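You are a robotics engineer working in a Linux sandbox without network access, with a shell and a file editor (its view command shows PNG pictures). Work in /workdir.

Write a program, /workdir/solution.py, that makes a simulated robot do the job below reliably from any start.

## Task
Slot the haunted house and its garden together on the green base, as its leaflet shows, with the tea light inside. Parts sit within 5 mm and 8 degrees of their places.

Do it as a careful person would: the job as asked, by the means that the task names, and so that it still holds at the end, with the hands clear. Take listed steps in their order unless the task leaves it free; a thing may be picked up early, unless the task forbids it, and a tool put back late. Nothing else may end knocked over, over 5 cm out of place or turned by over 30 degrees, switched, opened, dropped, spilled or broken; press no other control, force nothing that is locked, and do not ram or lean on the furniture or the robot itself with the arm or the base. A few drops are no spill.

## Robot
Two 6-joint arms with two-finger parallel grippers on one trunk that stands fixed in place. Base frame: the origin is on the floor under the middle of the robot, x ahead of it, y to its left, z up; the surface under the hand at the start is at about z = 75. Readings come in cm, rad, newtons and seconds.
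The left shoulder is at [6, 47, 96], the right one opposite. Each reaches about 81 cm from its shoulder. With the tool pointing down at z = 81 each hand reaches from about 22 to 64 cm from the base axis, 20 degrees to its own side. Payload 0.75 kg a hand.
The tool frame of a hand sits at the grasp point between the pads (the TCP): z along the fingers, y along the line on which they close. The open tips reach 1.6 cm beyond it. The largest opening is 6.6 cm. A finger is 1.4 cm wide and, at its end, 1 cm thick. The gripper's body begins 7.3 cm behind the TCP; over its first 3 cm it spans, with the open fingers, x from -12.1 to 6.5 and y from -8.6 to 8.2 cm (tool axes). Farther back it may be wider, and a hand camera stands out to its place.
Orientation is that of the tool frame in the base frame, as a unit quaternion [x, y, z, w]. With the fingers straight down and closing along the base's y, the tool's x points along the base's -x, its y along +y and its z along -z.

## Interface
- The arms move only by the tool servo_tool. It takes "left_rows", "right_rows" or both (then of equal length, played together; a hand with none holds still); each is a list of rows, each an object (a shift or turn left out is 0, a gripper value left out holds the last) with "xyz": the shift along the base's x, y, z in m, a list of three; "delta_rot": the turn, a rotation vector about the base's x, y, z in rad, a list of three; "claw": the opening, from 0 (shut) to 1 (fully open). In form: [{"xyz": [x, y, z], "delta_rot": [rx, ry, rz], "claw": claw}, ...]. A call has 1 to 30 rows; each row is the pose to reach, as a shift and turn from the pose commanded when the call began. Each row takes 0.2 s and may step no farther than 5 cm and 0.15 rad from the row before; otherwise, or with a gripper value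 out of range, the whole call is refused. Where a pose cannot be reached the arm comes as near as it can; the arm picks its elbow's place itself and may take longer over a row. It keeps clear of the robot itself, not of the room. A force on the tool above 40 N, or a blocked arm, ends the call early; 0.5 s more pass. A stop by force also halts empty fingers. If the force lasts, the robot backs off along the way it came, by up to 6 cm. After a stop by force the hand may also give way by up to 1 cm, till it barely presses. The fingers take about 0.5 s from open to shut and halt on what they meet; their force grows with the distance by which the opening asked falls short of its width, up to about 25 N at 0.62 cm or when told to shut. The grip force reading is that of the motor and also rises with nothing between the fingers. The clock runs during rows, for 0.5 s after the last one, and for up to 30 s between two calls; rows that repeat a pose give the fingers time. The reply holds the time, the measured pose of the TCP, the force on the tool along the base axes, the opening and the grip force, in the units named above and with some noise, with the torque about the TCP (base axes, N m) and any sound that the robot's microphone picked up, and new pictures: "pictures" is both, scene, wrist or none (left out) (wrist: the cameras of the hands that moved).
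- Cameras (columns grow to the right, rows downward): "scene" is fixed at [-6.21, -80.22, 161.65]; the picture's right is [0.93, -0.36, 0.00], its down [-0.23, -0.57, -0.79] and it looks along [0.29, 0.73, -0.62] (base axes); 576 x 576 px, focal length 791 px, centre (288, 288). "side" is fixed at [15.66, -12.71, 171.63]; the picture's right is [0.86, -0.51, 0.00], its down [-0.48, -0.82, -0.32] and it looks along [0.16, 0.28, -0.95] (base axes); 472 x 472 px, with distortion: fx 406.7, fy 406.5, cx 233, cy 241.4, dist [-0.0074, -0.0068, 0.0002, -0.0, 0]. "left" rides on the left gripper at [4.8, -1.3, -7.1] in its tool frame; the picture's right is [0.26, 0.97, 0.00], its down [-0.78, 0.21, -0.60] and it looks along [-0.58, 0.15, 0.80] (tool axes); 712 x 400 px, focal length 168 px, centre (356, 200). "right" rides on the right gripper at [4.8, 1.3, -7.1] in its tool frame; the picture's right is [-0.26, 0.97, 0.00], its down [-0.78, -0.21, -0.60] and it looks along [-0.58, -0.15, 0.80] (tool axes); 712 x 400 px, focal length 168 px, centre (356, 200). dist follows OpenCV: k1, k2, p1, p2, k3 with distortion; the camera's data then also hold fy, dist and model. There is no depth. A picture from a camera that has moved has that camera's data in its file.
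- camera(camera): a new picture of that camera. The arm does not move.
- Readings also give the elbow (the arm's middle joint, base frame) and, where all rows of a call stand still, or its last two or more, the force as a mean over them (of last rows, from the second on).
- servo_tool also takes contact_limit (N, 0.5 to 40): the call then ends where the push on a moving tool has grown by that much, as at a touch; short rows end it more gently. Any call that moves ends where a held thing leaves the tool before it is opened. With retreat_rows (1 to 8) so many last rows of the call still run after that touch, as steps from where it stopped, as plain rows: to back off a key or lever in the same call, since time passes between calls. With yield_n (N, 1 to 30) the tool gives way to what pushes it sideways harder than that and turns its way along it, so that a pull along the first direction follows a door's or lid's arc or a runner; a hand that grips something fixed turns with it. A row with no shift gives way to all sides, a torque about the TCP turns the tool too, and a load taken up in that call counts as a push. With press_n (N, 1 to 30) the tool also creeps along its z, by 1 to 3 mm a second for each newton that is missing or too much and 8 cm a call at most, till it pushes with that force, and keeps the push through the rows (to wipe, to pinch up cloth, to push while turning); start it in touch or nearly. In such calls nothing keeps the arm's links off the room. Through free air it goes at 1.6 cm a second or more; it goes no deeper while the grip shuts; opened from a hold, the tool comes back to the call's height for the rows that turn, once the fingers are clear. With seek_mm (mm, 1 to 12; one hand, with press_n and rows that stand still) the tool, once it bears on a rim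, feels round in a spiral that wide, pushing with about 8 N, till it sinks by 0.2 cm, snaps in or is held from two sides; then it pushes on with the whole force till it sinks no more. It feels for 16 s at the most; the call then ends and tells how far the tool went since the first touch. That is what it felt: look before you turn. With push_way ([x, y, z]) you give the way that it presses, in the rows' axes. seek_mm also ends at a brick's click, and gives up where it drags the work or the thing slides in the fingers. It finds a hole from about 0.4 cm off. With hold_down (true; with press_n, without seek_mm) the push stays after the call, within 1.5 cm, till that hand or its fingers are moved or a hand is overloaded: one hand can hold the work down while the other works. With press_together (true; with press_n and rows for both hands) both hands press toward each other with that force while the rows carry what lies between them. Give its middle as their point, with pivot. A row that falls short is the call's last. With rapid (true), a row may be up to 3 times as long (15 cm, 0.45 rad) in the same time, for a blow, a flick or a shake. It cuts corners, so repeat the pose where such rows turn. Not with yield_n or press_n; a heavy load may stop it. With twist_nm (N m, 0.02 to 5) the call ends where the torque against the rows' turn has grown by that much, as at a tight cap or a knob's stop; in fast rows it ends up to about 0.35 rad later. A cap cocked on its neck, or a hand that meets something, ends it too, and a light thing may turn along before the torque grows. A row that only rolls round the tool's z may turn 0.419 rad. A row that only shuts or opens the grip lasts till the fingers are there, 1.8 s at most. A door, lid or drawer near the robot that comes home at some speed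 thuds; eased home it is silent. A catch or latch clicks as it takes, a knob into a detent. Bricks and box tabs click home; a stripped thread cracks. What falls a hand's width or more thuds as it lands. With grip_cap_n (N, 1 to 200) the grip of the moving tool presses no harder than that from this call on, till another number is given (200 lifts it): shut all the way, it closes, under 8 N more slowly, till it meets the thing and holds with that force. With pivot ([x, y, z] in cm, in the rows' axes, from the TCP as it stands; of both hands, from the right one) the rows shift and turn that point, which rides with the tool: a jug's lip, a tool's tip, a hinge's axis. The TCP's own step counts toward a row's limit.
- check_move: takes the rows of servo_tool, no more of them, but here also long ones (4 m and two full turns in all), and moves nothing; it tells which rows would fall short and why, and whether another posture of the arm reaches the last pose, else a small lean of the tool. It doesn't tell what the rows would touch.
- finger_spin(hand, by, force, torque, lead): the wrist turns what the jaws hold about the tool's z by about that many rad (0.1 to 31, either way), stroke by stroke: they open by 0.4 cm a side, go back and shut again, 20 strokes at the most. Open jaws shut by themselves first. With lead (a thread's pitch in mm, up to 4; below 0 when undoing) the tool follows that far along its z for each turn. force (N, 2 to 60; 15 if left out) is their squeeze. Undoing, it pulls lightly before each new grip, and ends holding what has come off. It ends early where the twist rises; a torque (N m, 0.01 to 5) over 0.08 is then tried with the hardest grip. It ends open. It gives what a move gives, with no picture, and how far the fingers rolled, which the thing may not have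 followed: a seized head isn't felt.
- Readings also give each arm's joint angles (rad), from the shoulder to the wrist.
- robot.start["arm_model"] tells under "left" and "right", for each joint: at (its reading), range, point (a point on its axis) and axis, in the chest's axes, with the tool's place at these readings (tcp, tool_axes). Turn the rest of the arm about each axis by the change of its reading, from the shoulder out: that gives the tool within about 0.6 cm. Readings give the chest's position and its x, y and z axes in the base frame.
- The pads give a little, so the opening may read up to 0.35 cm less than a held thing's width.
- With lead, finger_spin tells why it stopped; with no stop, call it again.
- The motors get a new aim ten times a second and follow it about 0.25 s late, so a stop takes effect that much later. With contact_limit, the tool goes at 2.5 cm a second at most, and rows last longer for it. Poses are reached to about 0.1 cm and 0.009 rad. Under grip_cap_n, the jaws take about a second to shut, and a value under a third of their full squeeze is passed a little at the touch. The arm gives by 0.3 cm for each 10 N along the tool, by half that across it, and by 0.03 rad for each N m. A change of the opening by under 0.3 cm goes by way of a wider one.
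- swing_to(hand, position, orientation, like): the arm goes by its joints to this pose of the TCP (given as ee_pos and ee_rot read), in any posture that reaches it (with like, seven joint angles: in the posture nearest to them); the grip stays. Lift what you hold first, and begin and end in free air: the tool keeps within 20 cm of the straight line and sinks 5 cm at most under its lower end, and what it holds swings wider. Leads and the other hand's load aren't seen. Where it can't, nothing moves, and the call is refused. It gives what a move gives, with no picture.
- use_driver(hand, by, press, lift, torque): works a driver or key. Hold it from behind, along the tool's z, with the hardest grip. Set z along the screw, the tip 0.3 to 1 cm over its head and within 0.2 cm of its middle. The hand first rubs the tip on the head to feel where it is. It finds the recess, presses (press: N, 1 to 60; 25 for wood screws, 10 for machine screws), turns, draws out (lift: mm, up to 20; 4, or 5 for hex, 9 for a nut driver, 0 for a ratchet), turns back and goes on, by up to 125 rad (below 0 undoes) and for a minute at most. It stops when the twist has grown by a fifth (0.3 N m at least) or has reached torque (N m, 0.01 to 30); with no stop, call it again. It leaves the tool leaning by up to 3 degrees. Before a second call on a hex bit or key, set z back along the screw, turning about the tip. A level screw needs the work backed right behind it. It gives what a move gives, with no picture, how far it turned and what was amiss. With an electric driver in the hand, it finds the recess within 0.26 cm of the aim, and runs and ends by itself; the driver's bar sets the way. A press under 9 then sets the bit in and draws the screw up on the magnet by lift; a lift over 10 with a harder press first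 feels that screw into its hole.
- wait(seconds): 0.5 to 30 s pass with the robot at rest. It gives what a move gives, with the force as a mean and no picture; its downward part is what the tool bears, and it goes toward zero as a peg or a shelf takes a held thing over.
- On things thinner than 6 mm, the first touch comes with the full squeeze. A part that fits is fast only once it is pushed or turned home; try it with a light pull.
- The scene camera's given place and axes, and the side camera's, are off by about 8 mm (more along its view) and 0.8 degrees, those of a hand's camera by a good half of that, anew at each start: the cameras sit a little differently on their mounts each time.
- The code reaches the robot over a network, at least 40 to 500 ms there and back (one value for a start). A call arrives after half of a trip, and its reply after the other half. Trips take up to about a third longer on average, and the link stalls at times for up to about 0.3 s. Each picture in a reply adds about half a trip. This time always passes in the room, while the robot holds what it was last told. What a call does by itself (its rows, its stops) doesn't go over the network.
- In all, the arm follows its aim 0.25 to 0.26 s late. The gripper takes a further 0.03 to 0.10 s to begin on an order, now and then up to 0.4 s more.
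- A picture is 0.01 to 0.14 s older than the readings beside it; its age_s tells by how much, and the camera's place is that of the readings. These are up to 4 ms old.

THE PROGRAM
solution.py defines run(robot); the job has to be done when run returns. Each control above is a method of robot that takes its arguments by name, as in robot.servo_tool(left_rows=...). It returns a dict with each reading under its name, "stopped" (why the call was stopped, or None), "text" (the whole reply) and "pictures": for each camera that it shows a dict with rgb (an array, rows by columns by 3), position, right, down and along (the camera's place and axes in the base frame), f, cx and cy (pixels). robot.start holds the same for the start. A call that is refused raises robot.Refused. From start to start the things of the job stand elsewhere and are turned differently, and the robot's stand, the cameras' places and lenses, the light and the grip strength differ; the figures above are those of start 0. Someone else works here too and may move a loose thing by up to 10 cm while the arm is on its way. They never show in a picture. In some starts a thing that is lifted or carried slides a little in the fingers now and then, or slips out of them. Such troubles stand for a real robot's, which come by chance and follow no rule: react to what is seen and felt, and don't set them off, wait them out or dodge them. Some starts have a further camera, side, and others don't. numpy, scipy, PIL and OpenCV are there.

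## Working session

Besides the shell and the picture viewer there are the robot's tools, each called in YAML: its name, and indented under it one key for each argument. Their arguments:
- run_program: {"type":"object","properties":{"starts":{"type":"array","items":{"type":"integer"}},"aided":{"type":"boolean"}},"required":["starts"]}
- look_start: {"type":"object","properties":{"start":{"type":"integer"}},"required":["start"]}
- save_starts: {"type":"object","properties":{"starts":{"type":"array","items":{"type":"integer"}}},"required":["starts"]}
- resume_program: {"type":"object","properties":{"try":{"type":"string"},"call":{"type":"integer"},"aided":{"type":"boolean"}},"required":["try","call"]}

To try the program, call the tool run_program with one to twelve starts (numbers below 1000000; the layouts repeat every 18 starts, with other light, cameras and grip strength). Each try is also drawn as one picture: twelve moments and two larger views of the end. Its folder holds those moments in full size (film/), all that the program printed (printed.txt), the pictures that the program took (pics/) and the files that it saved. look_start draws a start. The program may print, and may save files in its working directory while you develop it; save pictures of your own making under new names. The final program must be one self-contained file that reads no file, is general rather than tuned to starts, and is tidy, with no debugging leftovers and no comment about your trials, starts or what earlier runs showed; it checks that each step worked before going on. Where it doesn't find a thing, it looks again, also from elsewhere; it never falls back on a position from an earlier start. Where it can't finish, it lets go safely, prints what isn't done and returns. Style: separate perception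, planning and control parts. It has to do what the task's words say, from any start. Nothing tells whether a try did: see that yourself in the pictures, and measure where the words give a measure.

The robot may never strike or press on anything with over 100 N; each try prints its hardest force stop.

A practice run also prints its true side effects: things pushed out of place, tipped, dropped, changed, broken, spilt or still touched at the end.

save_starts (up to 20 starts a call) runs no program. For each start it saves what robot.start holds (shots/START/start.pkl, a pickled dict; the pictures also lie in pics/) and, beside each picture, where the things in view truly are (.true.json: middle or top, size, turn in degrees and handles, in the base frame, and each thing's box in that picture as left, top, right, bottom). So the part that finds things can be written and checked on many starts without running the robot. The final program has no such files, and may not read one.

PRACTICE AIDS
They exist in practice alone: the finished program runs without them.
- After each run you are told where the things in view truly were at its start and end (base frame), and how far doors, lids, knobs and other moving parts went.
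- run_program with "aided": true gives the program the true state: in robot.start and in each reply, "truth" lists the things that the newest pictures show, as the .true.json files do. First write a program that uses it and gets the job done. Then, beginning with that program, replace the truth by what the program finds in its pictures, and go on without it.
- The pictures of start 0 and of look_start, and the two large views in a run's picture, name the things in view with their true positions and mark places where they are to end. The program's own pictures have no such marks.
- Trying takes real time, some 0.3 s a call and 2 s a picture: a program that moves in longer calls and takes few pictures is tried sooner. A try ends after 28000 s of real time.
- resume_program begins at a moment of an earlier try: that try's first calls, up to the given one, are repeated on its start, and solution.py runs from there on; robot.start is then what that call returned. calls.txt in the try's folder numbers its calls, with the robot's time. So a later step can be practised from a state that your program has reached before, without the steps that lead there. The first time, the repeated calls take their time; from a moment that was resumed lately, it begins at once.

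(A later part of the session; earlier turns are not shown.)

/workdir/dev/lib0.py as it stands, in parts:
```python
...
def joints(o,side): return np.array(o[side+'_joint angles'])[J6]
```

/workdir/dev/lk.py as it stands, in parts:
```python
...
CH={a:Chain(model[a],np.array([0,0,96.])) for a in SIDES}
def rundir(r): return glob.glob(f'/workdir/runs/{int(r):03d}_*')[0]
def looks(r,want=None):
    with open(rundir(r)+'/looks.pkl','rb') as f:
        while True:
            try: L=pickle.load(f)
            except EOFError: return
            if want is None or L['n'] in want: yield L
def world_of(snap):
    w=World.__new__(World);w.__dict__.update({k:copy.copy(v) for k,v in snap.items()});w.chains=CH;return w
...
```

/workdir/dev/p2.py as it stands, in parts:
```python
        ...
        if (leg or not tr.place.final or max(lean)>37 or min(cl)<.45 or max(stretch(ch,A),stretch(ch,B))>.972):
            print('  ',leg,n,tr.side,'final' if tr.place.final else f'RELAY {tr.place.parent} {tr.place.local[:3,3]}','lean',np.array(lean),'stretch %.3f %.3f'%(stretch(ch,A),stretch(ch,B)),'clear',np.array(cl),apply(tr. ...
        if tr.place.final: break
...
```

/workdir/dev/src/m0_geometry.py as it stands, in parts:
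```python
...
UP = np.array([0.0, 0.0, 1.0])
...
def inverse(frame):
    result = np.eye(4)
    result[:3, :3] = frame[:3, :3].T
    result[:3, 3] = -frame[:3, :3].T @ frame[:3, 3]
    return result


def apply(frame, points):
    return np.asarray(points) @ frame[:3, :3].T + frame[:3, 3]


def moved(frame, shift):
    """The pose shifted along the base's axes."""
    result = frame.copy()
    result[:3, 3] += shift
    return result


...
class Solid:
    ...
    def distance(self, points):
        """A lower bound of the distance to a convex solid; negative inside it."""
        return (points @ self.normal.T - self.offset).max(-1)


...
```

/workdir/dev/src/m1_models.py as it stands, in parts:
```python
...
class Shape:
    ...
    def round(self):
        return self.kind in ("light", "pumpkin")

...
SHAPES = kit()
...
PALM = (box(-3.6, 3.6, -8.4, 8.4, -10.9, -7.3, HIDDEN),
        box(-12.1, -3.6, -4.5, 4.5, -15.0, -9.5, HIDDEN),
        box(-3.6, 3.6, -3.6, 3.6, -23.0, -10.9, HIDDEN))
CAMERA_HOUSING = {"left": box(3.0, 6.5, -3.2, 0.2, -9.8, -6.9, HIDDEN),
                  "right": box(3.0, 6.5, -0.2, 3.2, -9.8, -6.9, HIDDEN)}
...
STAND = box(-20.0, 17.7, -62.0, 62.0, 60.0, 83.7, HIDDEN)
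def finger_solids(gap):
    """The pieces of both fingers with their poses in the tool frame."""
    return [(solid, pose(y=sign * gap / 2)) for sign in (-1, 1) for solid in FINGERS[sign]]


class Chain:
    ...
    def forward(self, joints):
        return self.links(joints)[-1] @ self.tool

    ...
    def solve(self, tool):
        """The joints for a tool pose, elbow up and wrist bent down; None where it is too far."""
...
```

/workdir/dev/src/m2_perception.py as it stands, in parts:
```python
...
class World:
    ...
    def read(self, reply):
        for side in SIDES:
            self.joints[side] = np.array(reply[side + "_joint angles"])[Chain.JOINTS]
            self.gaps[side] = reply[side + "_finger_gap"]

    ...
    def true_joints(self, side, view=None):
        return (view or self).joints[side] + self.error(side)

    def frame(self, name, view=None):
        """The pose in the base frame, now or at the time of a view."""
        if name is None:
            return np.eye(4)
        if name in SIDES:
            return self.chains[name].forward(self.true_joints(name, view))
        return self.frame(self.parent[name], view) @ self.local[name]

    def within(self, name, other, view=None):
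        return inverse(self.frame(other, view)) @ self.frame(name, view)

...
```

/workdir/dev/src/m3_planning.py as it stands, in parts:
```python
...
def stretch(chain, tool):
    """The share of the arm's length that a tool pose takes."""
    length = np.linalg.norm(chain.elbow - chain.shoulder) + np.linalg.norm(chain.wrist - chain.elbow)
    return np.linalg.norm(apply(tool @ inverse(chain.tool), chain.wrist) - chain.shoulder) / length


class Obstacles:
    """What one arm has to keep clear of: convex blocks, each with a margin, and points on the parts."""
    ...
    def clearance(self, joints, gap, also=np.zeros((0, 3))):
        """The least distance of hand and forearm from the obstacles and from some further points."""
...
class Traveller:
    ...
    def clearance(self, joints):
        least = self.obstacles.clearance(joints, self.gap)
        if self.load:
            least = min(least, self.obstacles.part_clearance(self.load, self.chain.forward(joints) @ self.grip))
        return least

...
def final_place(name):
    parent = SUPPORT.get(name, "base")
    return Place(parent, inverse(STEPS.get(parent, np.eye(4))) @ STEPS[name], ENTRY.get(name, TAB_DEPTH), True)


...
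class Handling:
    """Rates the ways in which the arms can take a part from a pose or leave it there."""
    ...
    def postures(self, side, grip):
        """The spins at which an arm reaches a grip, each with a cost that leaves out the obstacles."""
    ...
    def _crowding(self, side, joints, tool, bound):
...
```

```bash
cd /workdir; awk '/===== moon/,/===== gate/' runs/011_start19/printed.txt | cut -c1-230
```

```text
[601 1093s] ===== moon
[601 1093s] take moon right lean 27 pinch [0.  0.  8.6] at [ 58.89 -13.11  76.47] tilt 0 -> base True
[603 1098s]    look r: base (237, 0.85) F (122, 0.84)  in base [ 18.88 -22.21   0.01] [-0.07  0.13  7.86] 
[605 1101s]     settle 2 calls -> 0.9 [0.18 0.02 0.26] [-0.3   0.22  0.07]
[606 1103s]     line True asked [-0.01 -0.04 -3.42] got [-0.13 -0.11 -3.66] force [0.9, 1.0, 2.2] gap 1.84
[609 1107s]     settle 3 calls -> 0.8 [-0.05 -0.09 -0.03] [0.94 1.44 0.08]
[610 1108s]   grip -> 0.00 gap 0.25 force 30.7
[613 1112s]    look r: base (235, 0.86) F (109, 0.79)  in base [ 18.58 -22.28   4.03] [-0.41  1.34  8.33] tip [-0.07 -0.25  8.79] lean 28 True 
[613 1112s] put moon right base True [  6.4 -10.3   0. ]
[617 1124s]    look l: base (157, 0.77) F (77, 0.86) | r: base (278, 0.77) F (110, 0.78)  in base [  6.36 -10.43   4.67] [-0.37 -0.9   0.13] tip [-0.01 -0.03  8.64] lean 28 True 
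[619 1128s]     settle 2 calls -> 0.7 [-0.02 -0.08 -0.04] [-0.52  0.18 -0.02]
[620 1129s]    look r: base (335, 0.79) F (115, 0.78)  in base [  6.45 -10.23   1.37] [ 0.28 -0.13  0.33] tip [-0.02 -0.12  8.68] lean 29 True 
[620 1129s]     settle 0 calls -> 0.7 [-0.05 -0.08 -0.02] [-0.28  0.13 -0.33]
[621 1131s]     line True asked [ 0.    0.   -0.85] got [-0.05  0.01 -0.72] force [-0.7, 1.2, 2.0] gap 0.25
[622 1132s]     line True asked [ 0.05 -0.01 -0.85] got [ 0.03  0.01 -0.67] force [0.3, 0.7, 2.1] gap 0.25
[623 1133s]     line True asked [ 0.02 -0.02 -0.84] got [ 0.05  0.15 -0.02] force [-0.9, -0.4, 9.3] gap 0.25
[624 1134s]    look l: base (156, 0.77) F (52, 0.83) | r: base (343, 0.81) F (111, 0.76)  in base [  6.45 -10.26   0.02] [0.05 0.05 0.17] tip [0.02 0.   8.61] lean 30 True 
[624 1134s]   sits -> True h 0.02 [0.07 0.18]
[626 1138s]   grip -> 1.10 gap 1.15 force 0.2
[628 1141s]    look l: base (153, 0.8) F (72, 0.86) | r: base (226, 0.76) F (116, 0.82)  in base [  6.39 -10.3    0.04] [-0.15  0.27 -0.05] 
[628 1141s] ===== first pumpkin
[629 1143s] search ('first pumpkin', array([ 31.85, -24.17,  76.23]))
[631 1148s]    look r: base (0, 0.0) 
[633 1151s]    look r: base (9, 0.65) 
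[633 1151s]    find first pumpkin 2 True None [ 31.23 -24.77  75.83] [-18.91  49.92  45.45] tilt 52 1.1s
[633 1151s] take first pumpkin right lean 2 pinch [ 0.   -0.4   0.81] at [ 31.23 -24.77  75.83] tilt 52 -> base False
[635 1177s]    look r: base (40, 0.71) F (57, 0.77)  in base [ -7.32 -36.99  -0.54] [-21.39  50.08  51.61] 
[636 1179s]     settle 1 calls -> 0.3 [-0.09  0.02  0.1 ] [-0.3   0.04 -0.01]
[637 1181s]     line True asked [ 0.06  0.08 -2.59] got [-0.05  0.1  -2.77] force [-1.0, 1.3, 1.3] gap 5.2
[638 1182s]    look r: base (34, 0.69) F (79, 0.72)  in base [ -7.35 -36.95  -0.61] [-20.9   50.    51.49] 
[638 1182s]     settle 0 calls -> 0.4 [-0.05 -0.02 -0.05] [0.01 0.14 0.07]
[639 1184s]   grip -> 0.00 gap 2.57 force 31.3
[642 1188s]    look r: base (0, 0.0) F (73, 0.69)  in base [ -7.11 -36.8    2.32] [-21.98  49.07  50.43] tip [ 0.41 -0.01  0.66] lean 54 True 
[642 1188s] put first pumpkin right base False [ -5.47 -11.71   0.66]
[642 1188s] park left
[648 1214s]    look l: base (217, 0.81) F (25, 0.69) | r: base (380, 0.85) F (70, 0.66)  in base [ -5.73 -11.85   2.24] [-35.73  35.4   85.65] tip [0.32 0.01 0.66] lean 51 True 
[648 1214s]     settle 0 calls -> 0.5 [ 0.06 -0.26  0.09] [ 0.52  2.59 -0.59]
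[649 1217s]     settle 1 calls -> 0.6 [ 0.09 -0.04  0.15] [ 0.52 -0.44  0.21]
[650 1218s]    look r: base (385, 0.85) F (75, 0.63)  in base [ -5.44 -11.83   1.09] [-38.1   36.31  83.55] tip [0.33 0.02 0.66] lean 50 True 
[650 1218s]     settle 0 calls -> 0.8 [0.13 0.04 0.04] [0.72 0.29 1.19]
[651 1220s]     line True asked [ 0.    0.   -0.83] got [ 0.04  0.07 -0.41] force [-0.1, -0.9, 5.3] gap 2.57
[652 1221s]    look l: base (215, 0.83) F (29, 0.49) | r: base (393, 0.86) F (62, 0.42)  in base [ -5.4  -11.7    0.65] [-38.09  35.01  82.86] tip [0.32 0.04 0.66] lean 50 True 
[652 1221s]   sits -> True h -0.01 [0.05 1.52]
[654 1225s]   grip -> 3.86 gap 3.9 force 0.1
[656 1228s]    look l: base (227, 0.79) F (27, 0.74) | r: base (400, 0.81) F (57, 0.79)  in base [ -5.46 -11.62   0.68] [-35.93  38.61  83.72] [('l', 'rear wall', (52, 0.34))]
[656 1228s] search ('first pumpkin', array([36.11,  0.97, 77.76]))
[656 1228s] park right
[660 1241s]    look l: base (399, 0.84) 
[662 1247s]    look l: base (348, 0.85) 
[662 1247s]    find first pumpkin 2 True base [36.02  0.23 77.16] [-34.75  41.79  79.79] tilt 50 2.2s
[662 1247s] take first pumpkin left lean 5 pinch [0.   0.35 0.75] at [36.02  0.23 77.16] tilt 50 -> base True
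[664 1257s]    look l: base (213, 0.83) F (57, 0.85)  in base [ -5.44 -11.61   0.77] [-37.11  40.37  85.91] 
[665 1259s]     settle 1 calls -> 0.4 [ 0.06 -0.07  0.12] [ 0.02  0.32 -0.34]
[666 1261s]     line True asked [-0.06  0.05 -2.62] got [-0.01  0.22 -2.54] force [0.4, -0.6, 2.6] gap 5.18
[666 1261s]     settle 0 calls -> 0.9 [-0.18 -0.03  0.1 ] [ 0.29 -0.33  0.24]
[667 1262s]   grip -> 0.00 gap 2.59 force 31.5
[670 1266s]    look l: base (205, 0.83) F (57, 0.71)  in base [ -5.55 -11.69   4.  ] [-36.2   40.02  85.45] tip [ 0.53 -0.05  0.8 ] lean 45 True 
[670 1266s] put first pumpkin left base True [-3.9  4.2 -0. ]
[674 1280s]    look r: base (248, 0.78) F (20, 0.86) | l: base (153, 0.84) F (56, 0.56)  in base [-3.78  3.94 12.5 ] [ 0.62  1.81 44.8 ] tip [ 0.51 -0.05  0.81] lean 44 True 
[678 1289s]     settle 4 calls -> 0.8 [ 0.01 -0.07  0.06] [0.45 0.04 0.41]
[679 1290s]    look l: base (235, 0.88) F (60, 0.35)  in base [-3.98  4.16  1.19] [-0.82  0.11 44.78] tip [ 0.53 -0.06  0.77] lean 45 True 
[680 1292s]     settle 1 calls -> 0.8 [-0.04  0.05 -0.16] [-0.13  0.14  1.42]
[681 1293s]     line True asked [ 0.    0.   -0.85] got [ 0.16 -0.21 -0.38] force [-3.8, 5.1, 7.5] gap 2.58
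[682 1294s]     line True asked [-0.16  0.21 -0.85] got [ 0.04 -0.08 -0.01] force [-5.6, 6.5, 12.5] gap 2.58
[683 1295s]    look r: base (185, 0.76) F (8, 0.32) | l: base (228, 0.88) F (61, 0.29)  in base [-3.54  3.87  0.95] [-0.34 -0.91 43.55] tip [ 0.53 -0.06  0.77] lean 45 False 
[683 1295s]   sits -> False h 0.95 [1.06 0.95]
[686 1300s]    look r: base (224, 0.75) F (9, 0.58) | l: base (219, 0.88) F (60, 0.27)  in base [-3.44  3.76  1.56] [-0.18 -1.33 43.96] tip [ 0.52 -0.05  0.81] lean 44 True 
[687 1303s]     settle 1 calls -> 0.3 [-0.07 -0.03 -0.05] [-0.3   1.14 -0.55]
[691 1307s]     settle 4 calls -> 0.5 [ 0.04 -0.04  0.03] [ 1.05  0.55 -1.21]
[692 1308s]    look l: base (235, 0.87) F (64, 0.32)  in base [-3.97  4.14  1.22] [-1.26 -0.92 46.59] tip [ 0.53 -0.06  0.77] lean 44 True 
[693 1310s]     settle 1 calls -> 0.9 [-0.03  0.03 -0.17] [-0.28  0.91  0.47]
[694 1312s]     line True asked [ 0.    0.   -1.15] got [ 0.11 -0.08 -0.48] force [-4.4, 5.2, 9.6] gap 2.58
[695 1313s]     line True asked [-0.11  0.08 -1.15] got [ 0.04  0.01 -0.14] force [-7.4, 6.3, 15.7] gap 2.59
[696 1314s]     line True asked [-0.15  0.06 -1.14] got [-0.09 -0.03 -0.58] force [-3.3, 4.9, 7.0] gap 2.59
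[697 1315s]     line True asked [-0.07  0.09 -1.14] got [ 0.03  0.07 -0.05] force [-8.1, 8.3, 15.4] gap 2.59
[698 1316s]    look r: base (199, 0.75) F (5, 0.06) | l: base (257, 0.86) F (66, 0.35)  in base [-3.95  4.14  0.15] [-0.36  0.67 44.83] tip [ 0.56 -0.07  0.73] lean 47 True 
[698 1316s]   sits -> True h 0.15 [0.17 0.74]
[700 1320s]   grip -> 3.86 gap 3.92 force 0.1
[702 1324s]    look r: base (215, 0.8) F (25, 0.86) | l: base (180, 0.82) F (31, 0.57)  in base [-3.84  4.15  0.  ] [-0.92 -0.11 45.9 ] 
[702 1324s] ===== second pumpkin
[702 1324s] search ('second pumpkin', array([ 54.84, -23.7 ,  76.78]))
[704 1330s]    look r: base (39, 0.85) 
[706 1336s]    look r: base (229, 0.87) 
[706 1336s]    find second pumpkin 2 True None [ 54.78 -23.67  75.84] [-0.38  0.08  0.79] tilt 0 1.5s
[706 1336s] take second pumpkin right lean 18 pinch [ 0.   -0.15  0.62] at [ 54.78 -23.67  75.84] tilt 0 -> base True
[708 1344s]    look r: base (52, 0.85) F (60, 0.87)  in base [ 15.79 -33.13  -0.5 ] [0.94 0.68 7.66] 
[709 1346s]     settle 1 calls -> 0.9 [ 0.03 -0.05  0.27] [-0.23 -0.25  0.48]
[710 1348s]     line True asked [ 0.06  0.04 -3.04] got [ 0.02 -0.01 -3.08] force [0.4, 1.2, 1.8] gap 5.19
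[711 1349s]    look r: base (38, 0.85) F (65, 0.86)  in base [ 15.82 -33.28  -0.56] [-2.43  0.41  6.45] 
[711 1349s]     settle 0 calls -> 0.5 [-0.01 -0.06 -0.07] [ 0.07  0.29 -0.44]
[712 1351s]   grip -> 0.00 gap 2.58 force 31.4
[715 1355s]    look r: base (0, 0.0) F (60, 0.74)  in base [ 15.79 -33.25   3.99] [-3.53  1.58  4.72] tip [-0.01  0.14  0.44] lean 21 True 
[715 1355s] put second pumpkin right base True [-3.9 -5.2  0. ]
[715 1355s] park left
[721 1375s]    look l: base (268, 0.81) F (24, 0.65) | r: base (473, 0.85) F (56, 0.7)  in base [-3.96 -5.29  9.25] [ -0.73  -3.57 -44.58] tip [-0.03  0.16  0.39] lean 19 True 
[721 1375s]     settle 0 calls -> 0.5 [-0.08  0.1   0.  ] [-0.68  3.49 -0.41]
[725 1383s]     settle 4 calls -> 2.4 [-0.15  0.19  0.42] [ 0.37 -0.03 -1.86]
[726 1384s]    look r: base (458, 0.86) F (56, 0.65)  in base [-3.9  -5.48  0.72] [ -0.15   0.07 -44.81] tip [-0.02  0.18  0.36] lean 19 True [('r', 'roof', (93, 0.01))]
[729 1387s]     settle 3 calls -> 0.9 [-0.02 -0.02  0.19] [-0.33  0.57 -3.37]
[730 1389s]     line True asked [ 0.    0.   -0.85] got [ 0.06 -0.   -0.22] force [-0.7, 0.8, 3.9] gap 2.56
[731 1390s]     line True asked [-0.06  0.   -0.85] got [0.04 0.02 0.02] force [-2.1, -3.2, 5.1] gap 2.61
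[732 1391s]    look l: base (267, 0.81) F (19, 0.33) | r: base (440, 0.87) F (73, 0.34)  in base [-3.78 -5.16  0.76] [ -1.21  -0.02 -40.22] tip [-0.01  0.21  0.38] lean 21 True [('l', 'roof', (70, 0.04)), ('r', 'garden rack', (258
[732 1391s]   sits -> False h 0.76 [0.77 1.19]
[735 1397s]    look l: base (270, 0.8) F (20, 0.48) | r: base (396, 0.87) F (56, 0.68)  in base [-3.73 -5.04  2.01] [ -1.36   0.63 -40.57] tip [-0.    0.22  0.37] lean 22 True [('l', 'roof', (76, 0.03)), ('r', 'roof', (142, 0.01))
[739 1403s]     settle 4 calls -> 1.8 [ 0.15  0.08 -0.11] [-0.38  0.62 -1.48]
[740 1404s]    look r: base (469, 0.87) F (60, 0.64)  in base [-4.11 -5.42  1.22] [ -1.26  -0.39 -44.54] tip [-0.    0.27  0.34] lean 23 True [('r', 'roof', (120, 0.01))]
[744 1408s]     settle 4 calls -> 1.5 [-0.05 -0.12  0.17] [-0.09 -0.77  4.15]
[745 1409s]     line True asked [ 0.    0.   -1.15] got [ 0.21  0.23 -0.14] force [-4.7, -8.5, 9.4] gap 2.62
[746 1410s]     line True asked [-0.21 -0.23 -1.15] got [ 0.14 -0.05 -0.1 ] force [-0.9, -2.7, 7.3] gap 2.62
[747 1411s]    look l: base (275, 0.81) F (23, 0.3) | r: base (521, 0.87) F (69, 0.35)  in base [-3.66 -5.03  0.81] [ -8.35   4.82 -49.47] tip [-0.01  0.43  0.39] lean 33 True [('l', 'roof', (77, 0.04)), ('r', 'roof', (113, 0.04))
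[747 1411s]   sits -> False h 0.81 [0.91 9.35]
[750 1416s]    look l: base (276, 0.8) F (20, 0.34) | r: base (514, 0.87) F (67, 0.34)  in base [-3.56 -4.77  1.46] [ -9.42   4.63 -50.34] tip [-0.02  0.45  0.37] lean 34 True [('l', 'roof', (76, 0.04)), ('r', 'roof', (127, 0.02))
[752 1420s]     settle 2 calls -> 0.4 [ 0.01  0.11 -0.07] [ 0.03 -0.89 -0.02]
[754 1422s]     settle 2 calls -> 0.6 [-0.01  0.04  0.06] [-0.49  0.09 -1.77]
[755 1423s]    look r: base (447, 0.86) F (60, 0.39)  in base [-4.02 -5.26  0.93] [ -0.45   0.39 -43.35] tip [-0.02  0.45  0.39] lean 35 True [('r', 'garden rack', (214, 0.31)), ('r', 'bat', (57, 0.0)), ('r', 'roof', (127, 0.02))]
[759 1428s]     settle 4 calls -> 2.0 [ 0.16 -0.02 -0.27] [ 0.03 -0.51 -1.16]
[760 1429s]    look l: base (265, 0.82) F (23, 0.42) | r: base (466, 0.87) F (70, 0.46)  in base [-3.87 -5.05  1.46] [  1.56  -0.11 -42.66] tip [-0.02  0.38  0.4 ] lean 34 True [('l', 'roof', (83, 0.03)), ('r', 'garden rack', (193
[762 1433s]     settle 2 calls -> 1.0 [ 0.02 -0.08 -0.01] [-1.29  0.91 -4.38]
[763 1434s]     line True asked [ 0.    0.   -1.45] got [ 0.14  0.17 -1.11] force [-3.1, -4.4, 3.0] gap 2.62
[764 1436s]     line True asked [-0.14 -0.17 -1.45] got [0.2  0.3  0.04] force [-4.5, -7.9, 10.7] gap 2.62
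[765 1438s]    look l: base (267, 0.41) F (26, 0.39) | r: base (402, 0.62) F (68, 0.3)  in base [-3.86 -4.43 -0.02] [  1.65  -0.91 -39.85] tip [-0.01  0.3   0.44] lean 34 True [('l', 'door wall', (71, 0.07)), ('l', 'forked tree', 
[765 1438s]   sits -> True h -0.02 [0.75 1.85]
[767 1442s]   grip -> 3.86 gap 3.89 force 0.2
[769 1446s]    look l: base (285, 0.41) F (27, 0.63) | r: base (382, 0.47) F (67, 0.84)  in base [-3.86 -4.98  0.01] [ -1.22  -0.44 -46.62] [('l', 'door wall', (76, 0.14)), ('l', 'forked tree', (138, 0.28)), ('l', 'tall tree', (13
[769 1446s] ===== gate
```

```bash
cd /workdir; grep -vE "look |settle|line True|grip ->" runs/011_start24/printed.txt | cut -c1-200 | awk '!/TEXT/ || c++<12' | head -130
```

```text
[0 0s] survey 
[3 5s]    find base 2 True None [28.8  16.26 76.5 ] [ 0.02 -0.01 -0.74] tilt 0 2.6s
[3 5s]    find wall rack 2 True None [32.76 39.31 76.49] [ 0.02 -0.   -0.77] tilt 0 1.7s
[3 5s]    find garden rack 2 True None [34.91 -9.38 76.5 ] [ 0.   -0.02  0.04] tilt 0 1.7s
[6 16s]    find roof 4 True None [43.92 19.73 79.95] [  0.04  -0.   -90.43] tilt 0 3.2s
[6 16s]    find tea light 4 True None [44.24  6.04 75.04] [-0.   -0.01  0.78] tilt 0 1.3s
[6 16s]    find first pumpkin 4 True None [ 34.36 -21.19  75.9 ] [-1.41 -0.14  0.23] tilt 1 2.2s
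[6 16s]    find second pumpkin 4 False  2.1s
[6 16s] search ('second pumpkin',)
[10 32s]    find second pumpkin 2 True None [19.35 -4.67 75.76] [ 0.75 48.56 11.02] tilt 48 0.8s
[10 32s]   survey -> base [28.59 16.09 76.5 ] [ 0.09 -0.02 -0.08]
wall rack [32.17 39.11 76.48] [0.   0.04 0.  ]
garden rack [34.72 -9.41 76.45] [ 0.   -0.03 -0.1 ]
leaflet [51.24 15.01 74.83] [-0.31  0.82  0.53]
roof [43.93 19.94 79.94] [  0.04   0.02 -90.55]
tea light [44.23  6.25 75.03] [-0.01 -0.01  0.71]
first pumpkin [ 34.32 -21.02  75.77] [-0.89 -0.14 -0.25]
second pumpkin [19.35 -4.67 75.76] [ 0.75 48.56 11.02]
{'left': array([ 0.11, -0.19,  0.05,  1.32, -0.62, -4.65]), 'right': array([-0.8 , -0.21,  0.16,  0.13,  1.04,  2.93])}
[10 32s] ===== tea light
[10 32s] take tea light left lean 0 pinch [0.  0.  1.1] at [44.23  6.25 75.03] tilt 0 -> base True
[19 49s] put tea light left base True [ 3.   0.  -0.4]
[27 64s]    STOP stopped in row 2 (left hand): the force on the tool changed by as much as was asked; the commanded pose now li
[27 64s]     line False asked [-0.06  0.09 -0.85] got [0.03 0.01 0.02] force [-1.4, 1.5, 4.7] gap 3.5
[28 65s]   sits -> True h 0.05 [0.07 1.87]
[32 70s] ===== door wall
[32 70s] take door wall left lean 0 pinch [0.  0.  8.2] at [38.46 39.36 76.51] tilt 0 -> base True
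[44 86s] put door wall left base True [-0.2  0.   0. ]
[58 103s]   sits -> False h 1.01 [1.08 0.94]
[71 117s]   sits -> True h 0.03 [0.14 1.13]
[75 122s] ===== rear wall
[75 122s] take rear wall left lean 0 pinch [0.  0.  8.2] at [42.68 39.35 76.51] tilt 0 -> base True
[83 134s] put rear wall left base True [6.2 0.  0. ]
[94 149s]   sits -> True h 0.07 [0.08 0.49]
[98 154s] ===== first side wall
[98 154s] take first side wall left lean 1 pinch [0.  0.  4.7] at [34.26 39.42 75.46] tilt 1 -> base True
[106 166s] put first side wall left base True [ 3. -4.  0.]
[124 199s]   sits -> True h 0.03 [0.08 0.68]
[128 205s] ===== second side wall
[128 205s] take second side wall left lean 0 pinch [0.  0.  4.7] at [30.04 39.42 75.48] tilt 0 -> base True
[136 219s] put second side wall left base True [3. 4. 0.]
[157 247s]   sits -> True h 0.02 [0.05 0.98]
[161 252s] ===== roof
[161 252s] take roof left lean 0 pinch [0.   0.   0.74] at [43.82 20.16 79.94] tilt 0 -> base True
[163 256s]    find roof 1 True None [44.46 25.39 79.92] [-0.03  0.01 89.62] tilt 0 1.2s
roof: it lies otherwise than it did
[163 256s] search ('roof', array([44.46, 25.39, 78.56]))
[168 270s]    find roof 2 True None [44.51 25.28 79.92] [-0.01 -0.03 89.43] tilt 0 1.9s
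[168 270s] take roof left lean 0 pinch [0.   0.   0.74] at [44.51 25.28 79.92] tilt 0 -> base True
[176 284s] put roof left base True [ 3.   0.  10.4]
[189 310s]   sits -> True h -0.01 [0.26 0.09]
[193 315s] ===== bat
[193 315s] take bat right lean 36 pinch [0.   1.25 1.6 ] at [ 30.72 -13.05  75.6 ] tilt 0 -> roof True
[202 338s] put bat right roof True [-0.    0.    0.41]
[202 338s] park left
[217 364s]   sits -> True h 0.08 [0.1  0.77]
[221 369s] ===== forked tree
[221 369s] take forked tree left lean 18 pinch [0.  0.  3.4] at [39.18 -5.06 76.44] tilt 0 -> base True
[221 369s] park right
[232 391s] put forked tree left base True [ 4.3 10.   0. ]
[242 416s]    STOP stopped in row 2 (left hand): the force on the tool changed by as much as was asked; the commanded pose now li
[242 416s]     line False asked [-0.05 -0.04 -0.73] got [-0.    0.02 -0.  ] force [-1.3, 0.2, 3.9] gap 0.27
[243 417s]   sits -> True h -0.02 [0.06 0.42]
[247 424s] ===== tall tree
[247 424s] take tall tree left lean 27 pinch [ 0.  -2.2  6.8] at [ 39.16 -13.68  75.4 ] tilt 0 -> forked tree True
[260 445s] put tall tree left forked tree True [0. 0. 0.]
[282 476s]   sits -> True h -0.04 [0.25 1.76]
[286 482s] ===== gravestone
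[286 482s] take gravestone left lean 27 pinch [0. 0. 2.] at [30.77 -5.01 76.51] tilt 0 -> base True
[286 482s] park right
[301 507s] put gravestone left base True [-2.8 10.   0. ]
[315 533s]    STOP stopped in row 3 (left hand): the force on the tool changed by as much as was asked; the commanded pose now li
[315 533s]     line False asked [ 0.04 -0.14 -0.85] got [ 0.02 -0.05 -0.44] force [-1.2, 0.3, 3.0] gap 0.17
[316 534s]   sits -> True h 0.08 [0.1  1.22]
[320 539s] ===== ghost
[320 539s] take ghost right lean 9 pinch [0.  0.  3.6] at [ 34.94 -13.25  76.5 ] tilt 0 -> base True
[328 552s] put ghost right base True [  1.  -10.3  -0. ]
[346 582s]   sits -> False h 0.88 [0.88 1.32]
[358 596s]   sits -> True h 0.10 [0.15 1.22]
[362 601s] ===== moon
[362 601s] take moon right lean 18 pinch [0.  0.  8.6] at [43.36 -9.27 76.48] tilt 0 -> base True
[371 615s] put moon right base True [  6.4 -10.3   0. ]
[388 634s]   sits -> True h 0.06 [0.07 0.72]
[392 640s] ===== first pumpkin
[392 640s] search ('first pumpkin', array([19.92, -4.34, 76.38]))
[396 649s]    find first pumpkin 2 True None [19.21 -4.43 75.77] [-3.47 47.58  0.14] tilt 48 1.2s
[396 649s] take first pumpkin left lean 30 pinch [0.   0.15 0.62] at [19.21 -4.43 75.77] tilt 48 -> base True
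[396 649s] park right
[407 699s] put first pumpkin left base True [-3.9  4.2  0. ]
[418 721s]    TEXT left hand out of reach, approached as far as the arm can: row 3 (row 3: the arm would meet the robot's body; short by 0.4 cm and 0.0 rad)
[420 723s]   sits -> True h 0.09 [0.12 0.04]
[424 730s] ===== second pumpkin
[424 730s] search ('second pumpkin', array([ 34.09, -20.83,  76.8 ]))
[428 739s]    find second pumpkin 2 True None [ 34.1  -20.8   75.89] [ 0.13 -0.1   1.69] tilt 0 0.8s
[428 739s] take second pumpkin right lean 9 pinch [0.   0.08 0.61] at [ 34.1  -20.8   75.89] tilt 0 -> base True
[437 755s] put second pumpkin right base True [-3.9 -5.2 -0. ]
[437 755s] park left
[456 792s]   sits -> False h 0.67 [0.69 1.98]
[466 804s]   sits -> True h 0.04 [0.05 0.72]
[470 811s] ===== gate
[470 811s] take gate right lean 27 pinch [0.  0.  3.3] at [34.93 -5.07 76.48] tilt 0 -> base True
[479 828s] put gate right base True [-7.4  0.  -0. ]
[490 847s]   sits -> False h 0.93 [1.   3.11]
[510 868s]   sits -> False h 0.47 [0.47 1.2 ]
[521 882s]   sits -> True h -0.04 [0.1  1.08]
[525 888s] ===== first fence
[525 888s] take first fence left lean 9 pinch [0.  0.  1.2] at [25.81 39.42 76.48] tilt 0 -> base True
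[534 904s] put first fence left base True [-7.4 -7.8  0. ]
[534 904s] park right
[547 933s]   sits -> True h 0.03 [0.06 0.57]
[551 938s] ===== second fence
[551 938s] take second fence left lean 9 pinch [0.  0.  1.2] at [21.6  39.43 76.49] tilt 1 -> base True
[555 951s]    TEXT left hand out of reach, approached as far as the arm can: row 11 (row 11: the arm would meet the robot's body; short by 0.3 cm and 0.0 rad)
[556 952s]    TEXT left hand out of reach, approached as far as the arm can: row 1 (row 1: the arm would meet the robot's body; short by 0.5 cm and 0.0 rad)
[557 952s]    TEXT left hand out of reach, approached as far as the arm can: row 1 (row 1: the arm would meet the robot's body; short by 0.5 cm and 0.0 rad)
[558 953s]    TEXT left hand out of reach, approached as far as the arm can: row 1 (row 1: the arm would meet the robot's body; short by 0.5 cm and 0.017 rad)
[559 954s]    TEXT left hand out of reach, approached as far as the arm can: row 1 (row 1: the arm would meet the robot's body; short by 0.7 cm and 0.0 rad)
[560 955s]    TEXT left hand out of reach, approached as far as the arm can: row 1 (row 1: the arm would meet the robot's body; short by 0.7 cm and 0.0 rad)
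[561 956s]    TEXT left hand out of reach, approached as far as the arm can: row 1 (row 1: the arm would meet the robot's body; short by 0.7 cm and 0.0 rad)
[562 956s]    TEXT left hand out of reach, approached as far as the arm can: row 1 (row 1: the arm would meet the robot's body; short by 0.7 cm and 0.0 rad)
second fence: the fingers did not get round it
[563 958s] search ('second fence', array([21.6 , 39.43, 77.49]))
[567 967s]    find second fence 2 True wall rack [21.61 39.44 76.48] [ 0.47 -0.02 -0.34] tilt 0 1.7s
[567 967s] take second fence left lean 0 pinch [0.  0.  1.2] at [21.61 39.44 76.48] tilt 0 -> base True
[570 976s]    TEXT left hand out of reach, approached as far as the arm can: row 8 (row 8: the arm would meet the robot's body; short by 0.4 cm and 0.0 rad)
[571 977s]    TEXT left hand out of reach, approached as far as the arm can: row 1 (row 1: the arm would meet the robot's body; short by 0.5 cm and 0.0 rad)
[572 978s]    TEXT left hand out of reach, approached as far as the arm can: row 1 (row 1: the arm would meet the robot's body; short by 0.5 cm and 0.0 rad)
second fence: the fingers did not get round it
[578 985s] search ('second fence', array([21.6 , 39.41, 77.46]))
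[582 995s]    find second fence 2 True wall rack [21.62 39.35 76.49] [-1.04 -0.8   0.14] tilt 1 3.0s
```

```bash
cd /workdir; cat > /tmp/p.py <<'E'
import re
s=open('/workdir/dev/lk.py').read()
s=s.replace("def rundir(r): return glob.glob(f'/workdir/runs/{int(r):03d}_*')[0]","def rundir(r):\n    a,_,b=str(r).partition('.');return glob.glob(f'/workdir/runs/{int(a):03d}_start{b or \"*\"}')[0]\ndef log(r): return {e['n']:e for e in pickle.load(open(rundir(r)+'/log.pkl','rb'))}")
open('/workdir/dev/lk.py','w').write(s)
E
python3 /tmp/p.py; python3 dev/lk.py 11.19 721,726,732,735l 2 full; python3 - <<'E'
import sys;sys.path.insert(0,'dev')
from lk import *
G=log('11.19');L=next(looks('11.19',[721]));w=world_of(L['after'])
for n in range(721,733):
    e=G[n];w.read(e);ob=Obstacles(w,'right');T=w.frame('right')
    print(n,[(k,len(v)) for k,v in e['args'].items() if 'rows' in k],'tool',T[:3,3],'x',T[:3,0],'z',T[:3,2],'clear %.2f'%ob.clearance(w.true_joints('right'),2.6),e['right_wrist_force'],e['right_wrist_torque'],e.get('sound'))
for nm in ('roof','bat','ghost','moon'):
    P=apply(inverse(T)@w.frame(nm),SHAPES[nm].points)
    print(nm,[round(float(s.distance(P).min()),2) for s in (*PALM,CAMERA_HOUSING['right'])],[round(float(s.distance(P-l[:3,3]).min()),2) for s,l in finger_solids(2.6)])
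print(G[725]['text'])
E
```

```text
721 [('left_rows', 1), ('right_rows', 1)] tool [38.19  6.32 87.72] x [-0.7  -0.63 -0.34] z [ 0.29  0.18 -0.94] clear 2.55 [-1.2, -1.8, 0.0] [0.04, -0.02, 0.03] None
722 [('right_rows', 12)] tool [38.54  6.09 79.94] x [-0.72 -0.61 -0.33] z [ 0.25  0.22 -0.94] clear 0.32 [0.5, 1.8, 1.5] [-0.06, 0.01, -0.08] None
723 [('right_rows', 1)] tool [38.44  6.16 79.48] x [-0.71 -0.62 -0.33] z [ 0.25  0.22 -0.94] clear 0.30 [-1.8, -1.0, 1.9] [-0.09, 0.01, -0.03] None
724 [('right_rows', 1)] tool [38.24  6.37 79.26] x [-0.7  -0.63 -0.34] z [ 0.24  0.24 -0.94] clear 0.27 [-0.9, 0.7, 1.3] [0.02, -0.03, -0.07] None
725 [('right_rows', 1)] tool [38.32  6.09 79.19] x [-0.7  -0.64 -0.33] z [ 0.24  0.22 -0.95] clear 0.35 [-5.2, -6.7, 1.0] [0.06, 0.03, -0.1] None
726 [('right_rows', 1)] tool [38.32  6.09 79.19] x [-0.7  -0.64 -0.33] z [ 0.24  0.22 -0.95] clear 0.35 [-4.9, -7.7, 0.5] [0.08, 0.0, -0.12] None
727 [('right_rows', 1)] tool [38.36  6.34 79.36] x [-0.69 -0.64 -0.33] z [ 0.24  0.23 -0.94] clear 0.16 [-1.1, -0.3, -2.2] [0.0, -0.02, -0.05] None
728 [('right_rows', 1)] tool [38.35  6.48 79.47] x [-0.69 -0.64 -0.34] z [ 0.24  0.24 -0.94] clear 0.08 [0.6, 4.0, -3.3] [-0.06, 0.02, -0.07] None
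729 [('right_rows', 1)] tool [38.35  6.37 79.44] x [-0.66 -0.68 -0.33] z [ 0.24  0.23 -0.94] clear 0.02 [2.5, 3.6, -3.2] [0.01, -0.06, -0.05] None
730 [('right_rows', 3)] tool [38.4   6.37 79.22] x [-0.66 -0.67 -0.34] z [ 0.24  0.24 -0.94] clear 0.01 [-0.7, 0.8, 3.9] [-0.06, 0.08, 0.0] None
731 [('right_rows', 1)] tool [38.45  6.39 79.24] x [-0.66 -0.67 -0.34] z [ 0.24  0.24 -0.94] clear -0.03 [-2.1, -3.2, 5.1] [-0.12, 0.1, 0.02] None
732 [('left_rows', 1), ('right_rows', 1)] tool [38.47  6.38 79.24] x [-0.66 -0.67 -0.34] z [ 0.25  0.24 -0.94] clear -0.04 [-2.3, -3.7, 5.5] [-0.08, 0.13, 0.04] None
roof [2.62, 2.51, 5.38, 4.62] [0.61, -0.04, 1.49, 2.53, 2.26, 1.87]
bat [5.52, 1.12, 5.52, 12.12] [5.86, 5.2, 6.58, 5.92, 5.34, 6.58]
ghost [4.25, 6.45, 7.85, 5.8] [2.86, 2.97, 2.75, 6.82, 7.2, 6.68]
moon [1.99, 5.27, 6.22, 9.57] [5.11, 5.71, 5.8, 11.3, 11.21, 11.08]
time_s: 1382.8
left_ee_pos: [39.84, 23.81, 89.93]
left_ee_rot: [0.648, 0.618, -0.307, 0.323]
left_wrist_force: [-0.5, -0.5, 1.5]
left_wrist_torque: [0.08, -0.01, 0.06]
left_finger_gap: 6.57
left_gripper_force: 0.1
left_joint angles: [0.209, 0.265, 0.0, 2.1, 1.201, 0.991, -2.232]
left_elbow: [19.46, 44.09, 123.43]
right_ee_pos: [38.83, 4.57, 78.92]
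right_ee_rot: [-0.326, 0.935, 0.055, 0.131]
right_wrist_force: [-5.2, -6.7, 1.0]
right_wrist_torque: [0.06, 0.03, -0.1]
right_finger_gap: 2.56
right_gripper_force: 30.8
right_joint angles: [1.031, 0.942, 0.0, 0.995, -0.103, 0.935, 0.412]
right_elbow: [19.91, -23.3, 108.72]
right joints allow a turn about the tool's z of: [2.618, -3.491]
chest position: [0.06, 0.14, 96.18]
chest axes: [[1.0, 0.0, 0.0], [0.0, 1.0, 0.0], [0.0, 0.0, 1.0]]
```

View /workdir/dev/a.png

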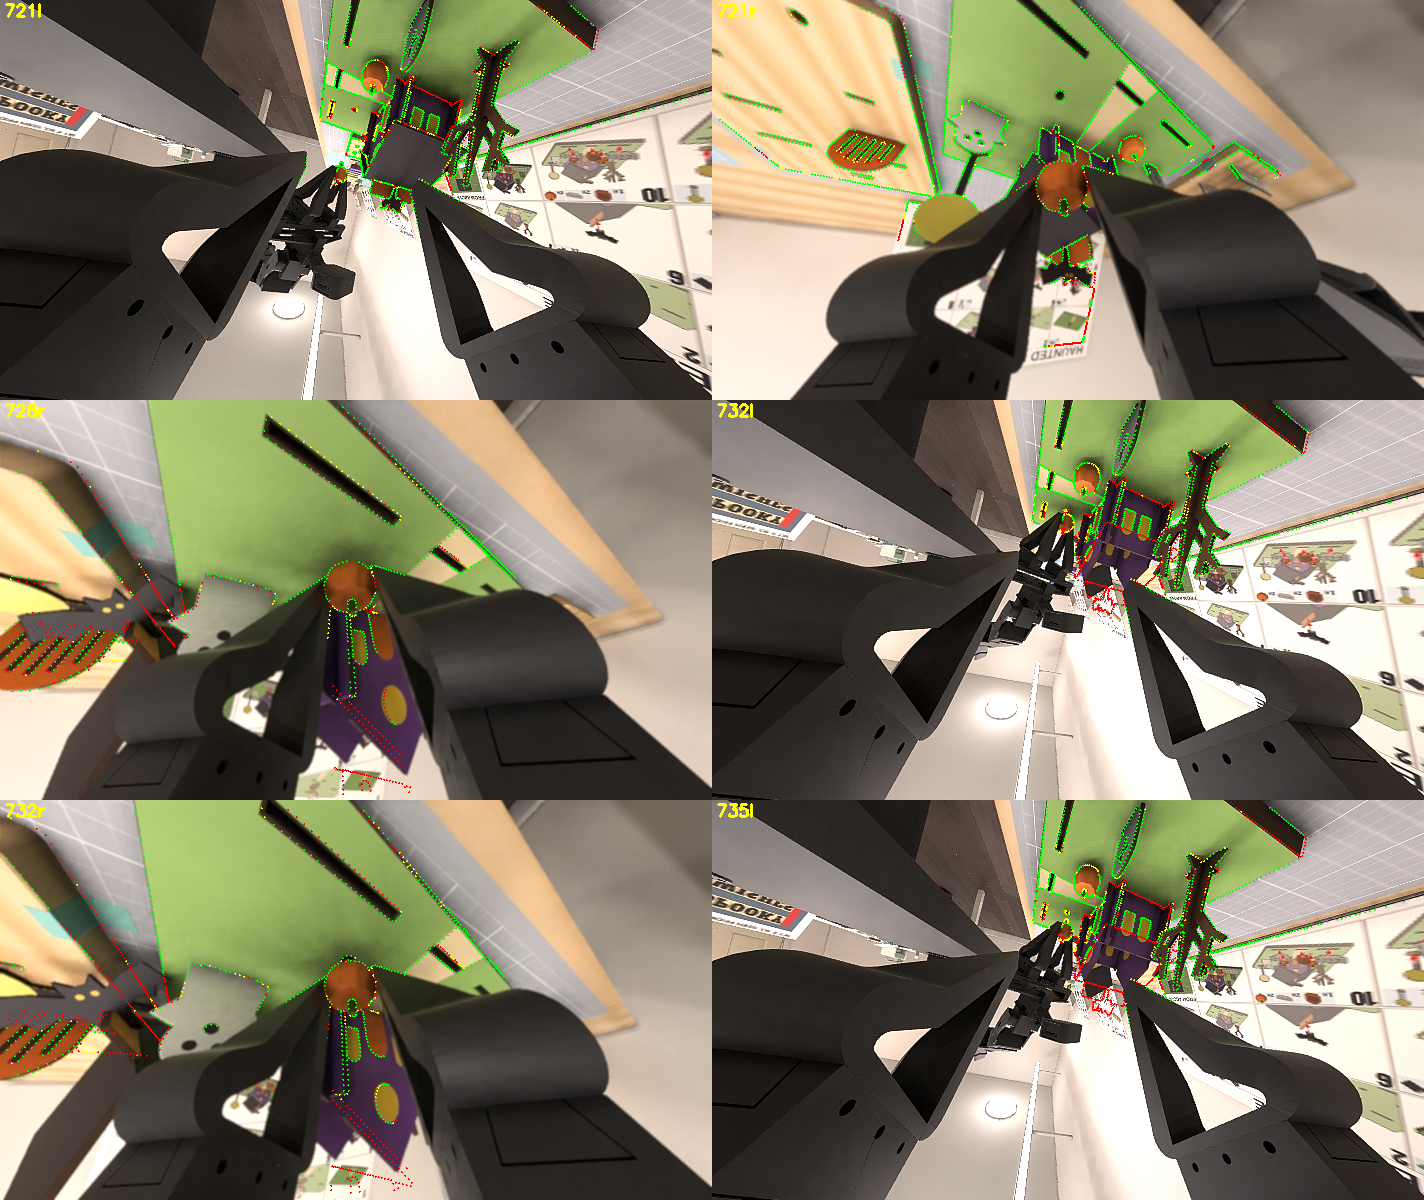

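```bash
cd /workdir; python3 - <<'E'
import sys;sys.path.insert(0,'dev')
from lk import *
L=next(looks('11.19',[715]));w=world_of(L['after']);w.index=dict(w.index);n='second pumpkin'
H=Handling(w,n,final_place(n).frame(w),False);g=inverse(w.local[n])
for c,j,fr in H.postures('right',g):
    T=fr@g;ob=H.obstacles['right']
    print('%.1f'%c,'x',T[:3,0],'z',T[:3,2],'stretch %.3f'%stretch(w.chains['right'],T),j,'crowd %.1f'%H._crowding('right',j,T,99),[round(float(ob.clearance(w.chains['right'].solve(moved(T,h*UP)),H.gap)),2) for h in (0,1.5,3.5,6)])
print(w.within('roof','base'))
# keep-out
G=log('11.24');L=next(looks('11.24',[551]));w=world_of(L['after'])
for k,e in G.items():
    if "robot's body" in e['text'] and (k<580):
        w.read(e);s='left';ch=w.chains[s];q=w.joints[s];T=ch.forward(q)
        print(k,T[:3,3],'x',T[:3,0],'z',T[:3,2],q,[round(float(STAND.distance(apply(T,so.corners)).min()),2) for so in (*PALM,CAMERA_HOUSING[s])],'fingers %.2f'%min(STAND.distance(apply(T@l,so.corners)).min() for so,l in finger_solids(w.gaps[s])),e['text'][e['text'].index('short by'):][:30])
E
```

```text
0.7 x [-0.52 -0.77 -0.36] z [ 0.22  0.29 -0.93] stretch 0.911 [ 1.04  0.93  1.05 -0.06  0.8   0.09] crowd inf [-0.29, -0.3, -0.1, 0.35]
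0.7 x [-0.3  -0.88 -0.36] z [ 0.13  0.33 -0.93] stretch 0.912 [ 1.    0.94  1.04  0.09  0.81 -0.29] crowd inf [-0.92, -0.58, -0.39, 0.23]
0.8 x [-0.7  -0.61 -0.36] z [ 0.28  0.22 -0.93] stretch 0.919 [ 1.07  0.95  1.01 -0.19  0.85  0.46] crowd 9.3 [0.23, 0.42, 0.41, 0.77]
0.8 x [-0.06 -0.93 -0.36] z [ 0.04  0.36 -0.93] stretch 0.922 [ 0.97  0.96  0.99  0.22  0.87 -0.64] crowd inf [-1.02, -0.72, -0.38, 0.17]
0.8 x [-0.84 -0.41 -0.36] z [ 0.33  0.14 -0.93] stretch 0.935 [ 1.1   1.    0.92 -0.28  0.96  0.78] crowd 9.3 [0.23, 1.07, 1.06, 1.05]
0.8 x [ 0.18 -0.92 -0.36] z [-0.05  0.36 -0.93] stretch 0.940 [ 0.94  1.01  0.89  0.3   0.99 -0.95] crowd inf [-1.03, -0.89, -0.39, 0.08]
1.2 x [-0.92 -0.18 -0.36] z [ 0.36  0.05 -0.93] stretch 0.959 [ 1.12  1.07  0.77 -0.34  1.11  1.05] crowd 9.3 [0.23, 1.6, 1.6, 1.52]
[[-0.    1.   -0.    3.18]
 [-1.   -0.   -0.   -0.08]
 [-0.    0.    1.   10.4 ]
 [ 0.    0.    0.    1.  ]]
418 [23.88 20.53 78.94] x [0.95 0.04 0.32] z [ 0.32 -0.01 -0.95] [ 1.16  0.25  2.35 -0.66  0.5  -1.36] [0.86, 0.29, 4.35, 5.77] fingers 1.42 short by 0.4 cm and 0.0 rad)
r
555 [21.45 38.84 82.03] x [-0.06  0.98  0.17] z [ 0.02  0.17 -0.98] [ 0.66 -0.13  2.67 -0.23  0.7  -0.67] [4.67, 5.5, 8.35, 5.55] fingers 1.13 short by 0.3 cm and 0.0 rad)
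r
556 [21.47 38.81 82.03] x [-0.06  0.98  0.17] z [ 0.02  0.17 -0.99] [ 0.66 -0.13  2.67 -0.23  0.7  -0.67] [4.66, 5.51, 8.35, 5.54] fingers 1.16 short by 0.5 cm and 0.0 rad)
r
557 [21.49 38.84 82.03] x [-0.06  0.98  0.17] z [ 0.02  0.17 -0.99] [ 0.65 -0.13  2.67 -0.23  0.7  -0.67] [4.66, 5.51, 8.35, 5.54] fingers 1.17 short by 0.5 cm and 0.0 rad)
r
558 [21.49 38.84 82.03] x [-0.06  0.98  0.17] z [ 0.02  0.17 -0.99] [ 0.65 -0.13  2.67 -0.23  0.7  -0.67] [4.66, 5.51, 8.35, 5.54] fingers 1.17 short by 0.5 cm and 0.017 rad)
559 [21.42 38.9  82.  ] x [-0.06  0.98  0.17] z [ 0.02  0.17 -0.99] [ 0.65 -0.13  2.67 -0.23  0.7  -0.67] [4.63, 5.47, 8.32, 5.51] fingers 1.10 short by 0.7 cm and 0.0 rad)
r
560 [21.42 38.9  82.  ] x [-0.06  0.98  0.17] z [ 0.02  0.17 -0.99] [ 0.65 -0.13  2.67 -0.23  0.7  -0.67] [4.63, 5.47, 8.32, 5.51] fingers 1.10 short by 0.7 cm and 0.0 rad)
r
561 [21.42 38.9  82.  ] x [-0.06  0.98  0.17] z [ 0.02  0.17 -0.99] [ 0.65 -0.13  2.67 -0.23  0.7  -0.67] [4.63, 5.47, 8.32, 5.51] fingers 1.10 short by 0.7 cm and 0.0 rad)
r
562 [21.42 38.9  82.  ] x [-0.06  0.98  0.17] z [ 0.02  0.17 -0.99] [ 0.65 -0.13  2.67 -0.23  0.7  -0.67] [4.63, 5.47, 8.32, 5.51] fingers 1.10 short by 0.7 cm and 0.0 rad)
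r
570 [21.46 39.41 83.22] x [-0.06  1.    0.03] z [-0.01  0.03 -1.  ] [ 0.48 -0.24  2.7  -0.04  0.7  -1.  ] [6.75, 8.7, 10.3, 6.5] fingers 1.17 short by 0.4 cm and 0.0 rad)
r
571 [21.37 39.45 83.15] x [-0.06  1.    0.03] z [-0.01  0.03 -1.  ] [ 0.48 -0.23  2.7  -0.04  0.69 -1.  ] [6.69, 8.62, 10.21, 6.43] fingers 1.09 short by 0.5 cm and 0.0 rad)
r
572 [21.37 39.45 83.15] x [-0.06  1.    0.03] z [-0.01  0.03 -1.  ] [ 0.48 -0.23  2.7  -0.04  0.69 -1.  ] [6.69, 8.62, 10.21, 6.43] fingers 1.09 short by 0.5 cm and 0.0 rad)
r
573 [21.37 39.45 83.15] x [-0.06  1.    0.03] z [-0.01  0.03 -1.  ] [ 0.48 -0.23  2.7  -0.04  0.69 -1.  ] [6.69, 8.62, 10.21, 6.43] fingers 1.09 short by 0.4 cm and 0.0 rad)
r
574 [21.37 39.45 83.15] x [-0.06  1.    0.03] z [-0.01  0.03 -1.  ] [ 0.48 -0.23  2.7  -0.04  0.69 -1.  ] [6.69, 8.62, 10.21, 6.43] fingers 1.09 short by 0.6 cm and 0.0 rad)
r
575 [21.37 39.45 83.15] x [-0.06  1.    0.03] z [-0.01  0.03 -1.  ] [ 0.48 -0.23  2.7  -0.04  0.69 -1.  ] [6.69, 8.62, 10.21, 6.43] fingers 1.09 short by 0.6 cm and 0.0 rad)
r
576 [21.32 39.47 82.9 ] x [-0.06  1.    0.03] z [-0.01  0.03 -1.  ] [ 0.48 -0.22  2.7  -0.04  0.69 -1.  ] [6.48, 8.36, 9.94, 6.19] fingers 1.04 short by 0.7 cm and 0.0 rad)
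r
577 [21.36 39.45 82.83] x [-0.06  1.    0.03] z [-0.01  0.03 -1.  ] [ 0.48 -0.22  2.7  -0.04  0.68 -1.  ] [6.4, 8.29, 9.88, 6.12] fingers 1.08 short by 0.6 cm and 0.0 rad)
r
```

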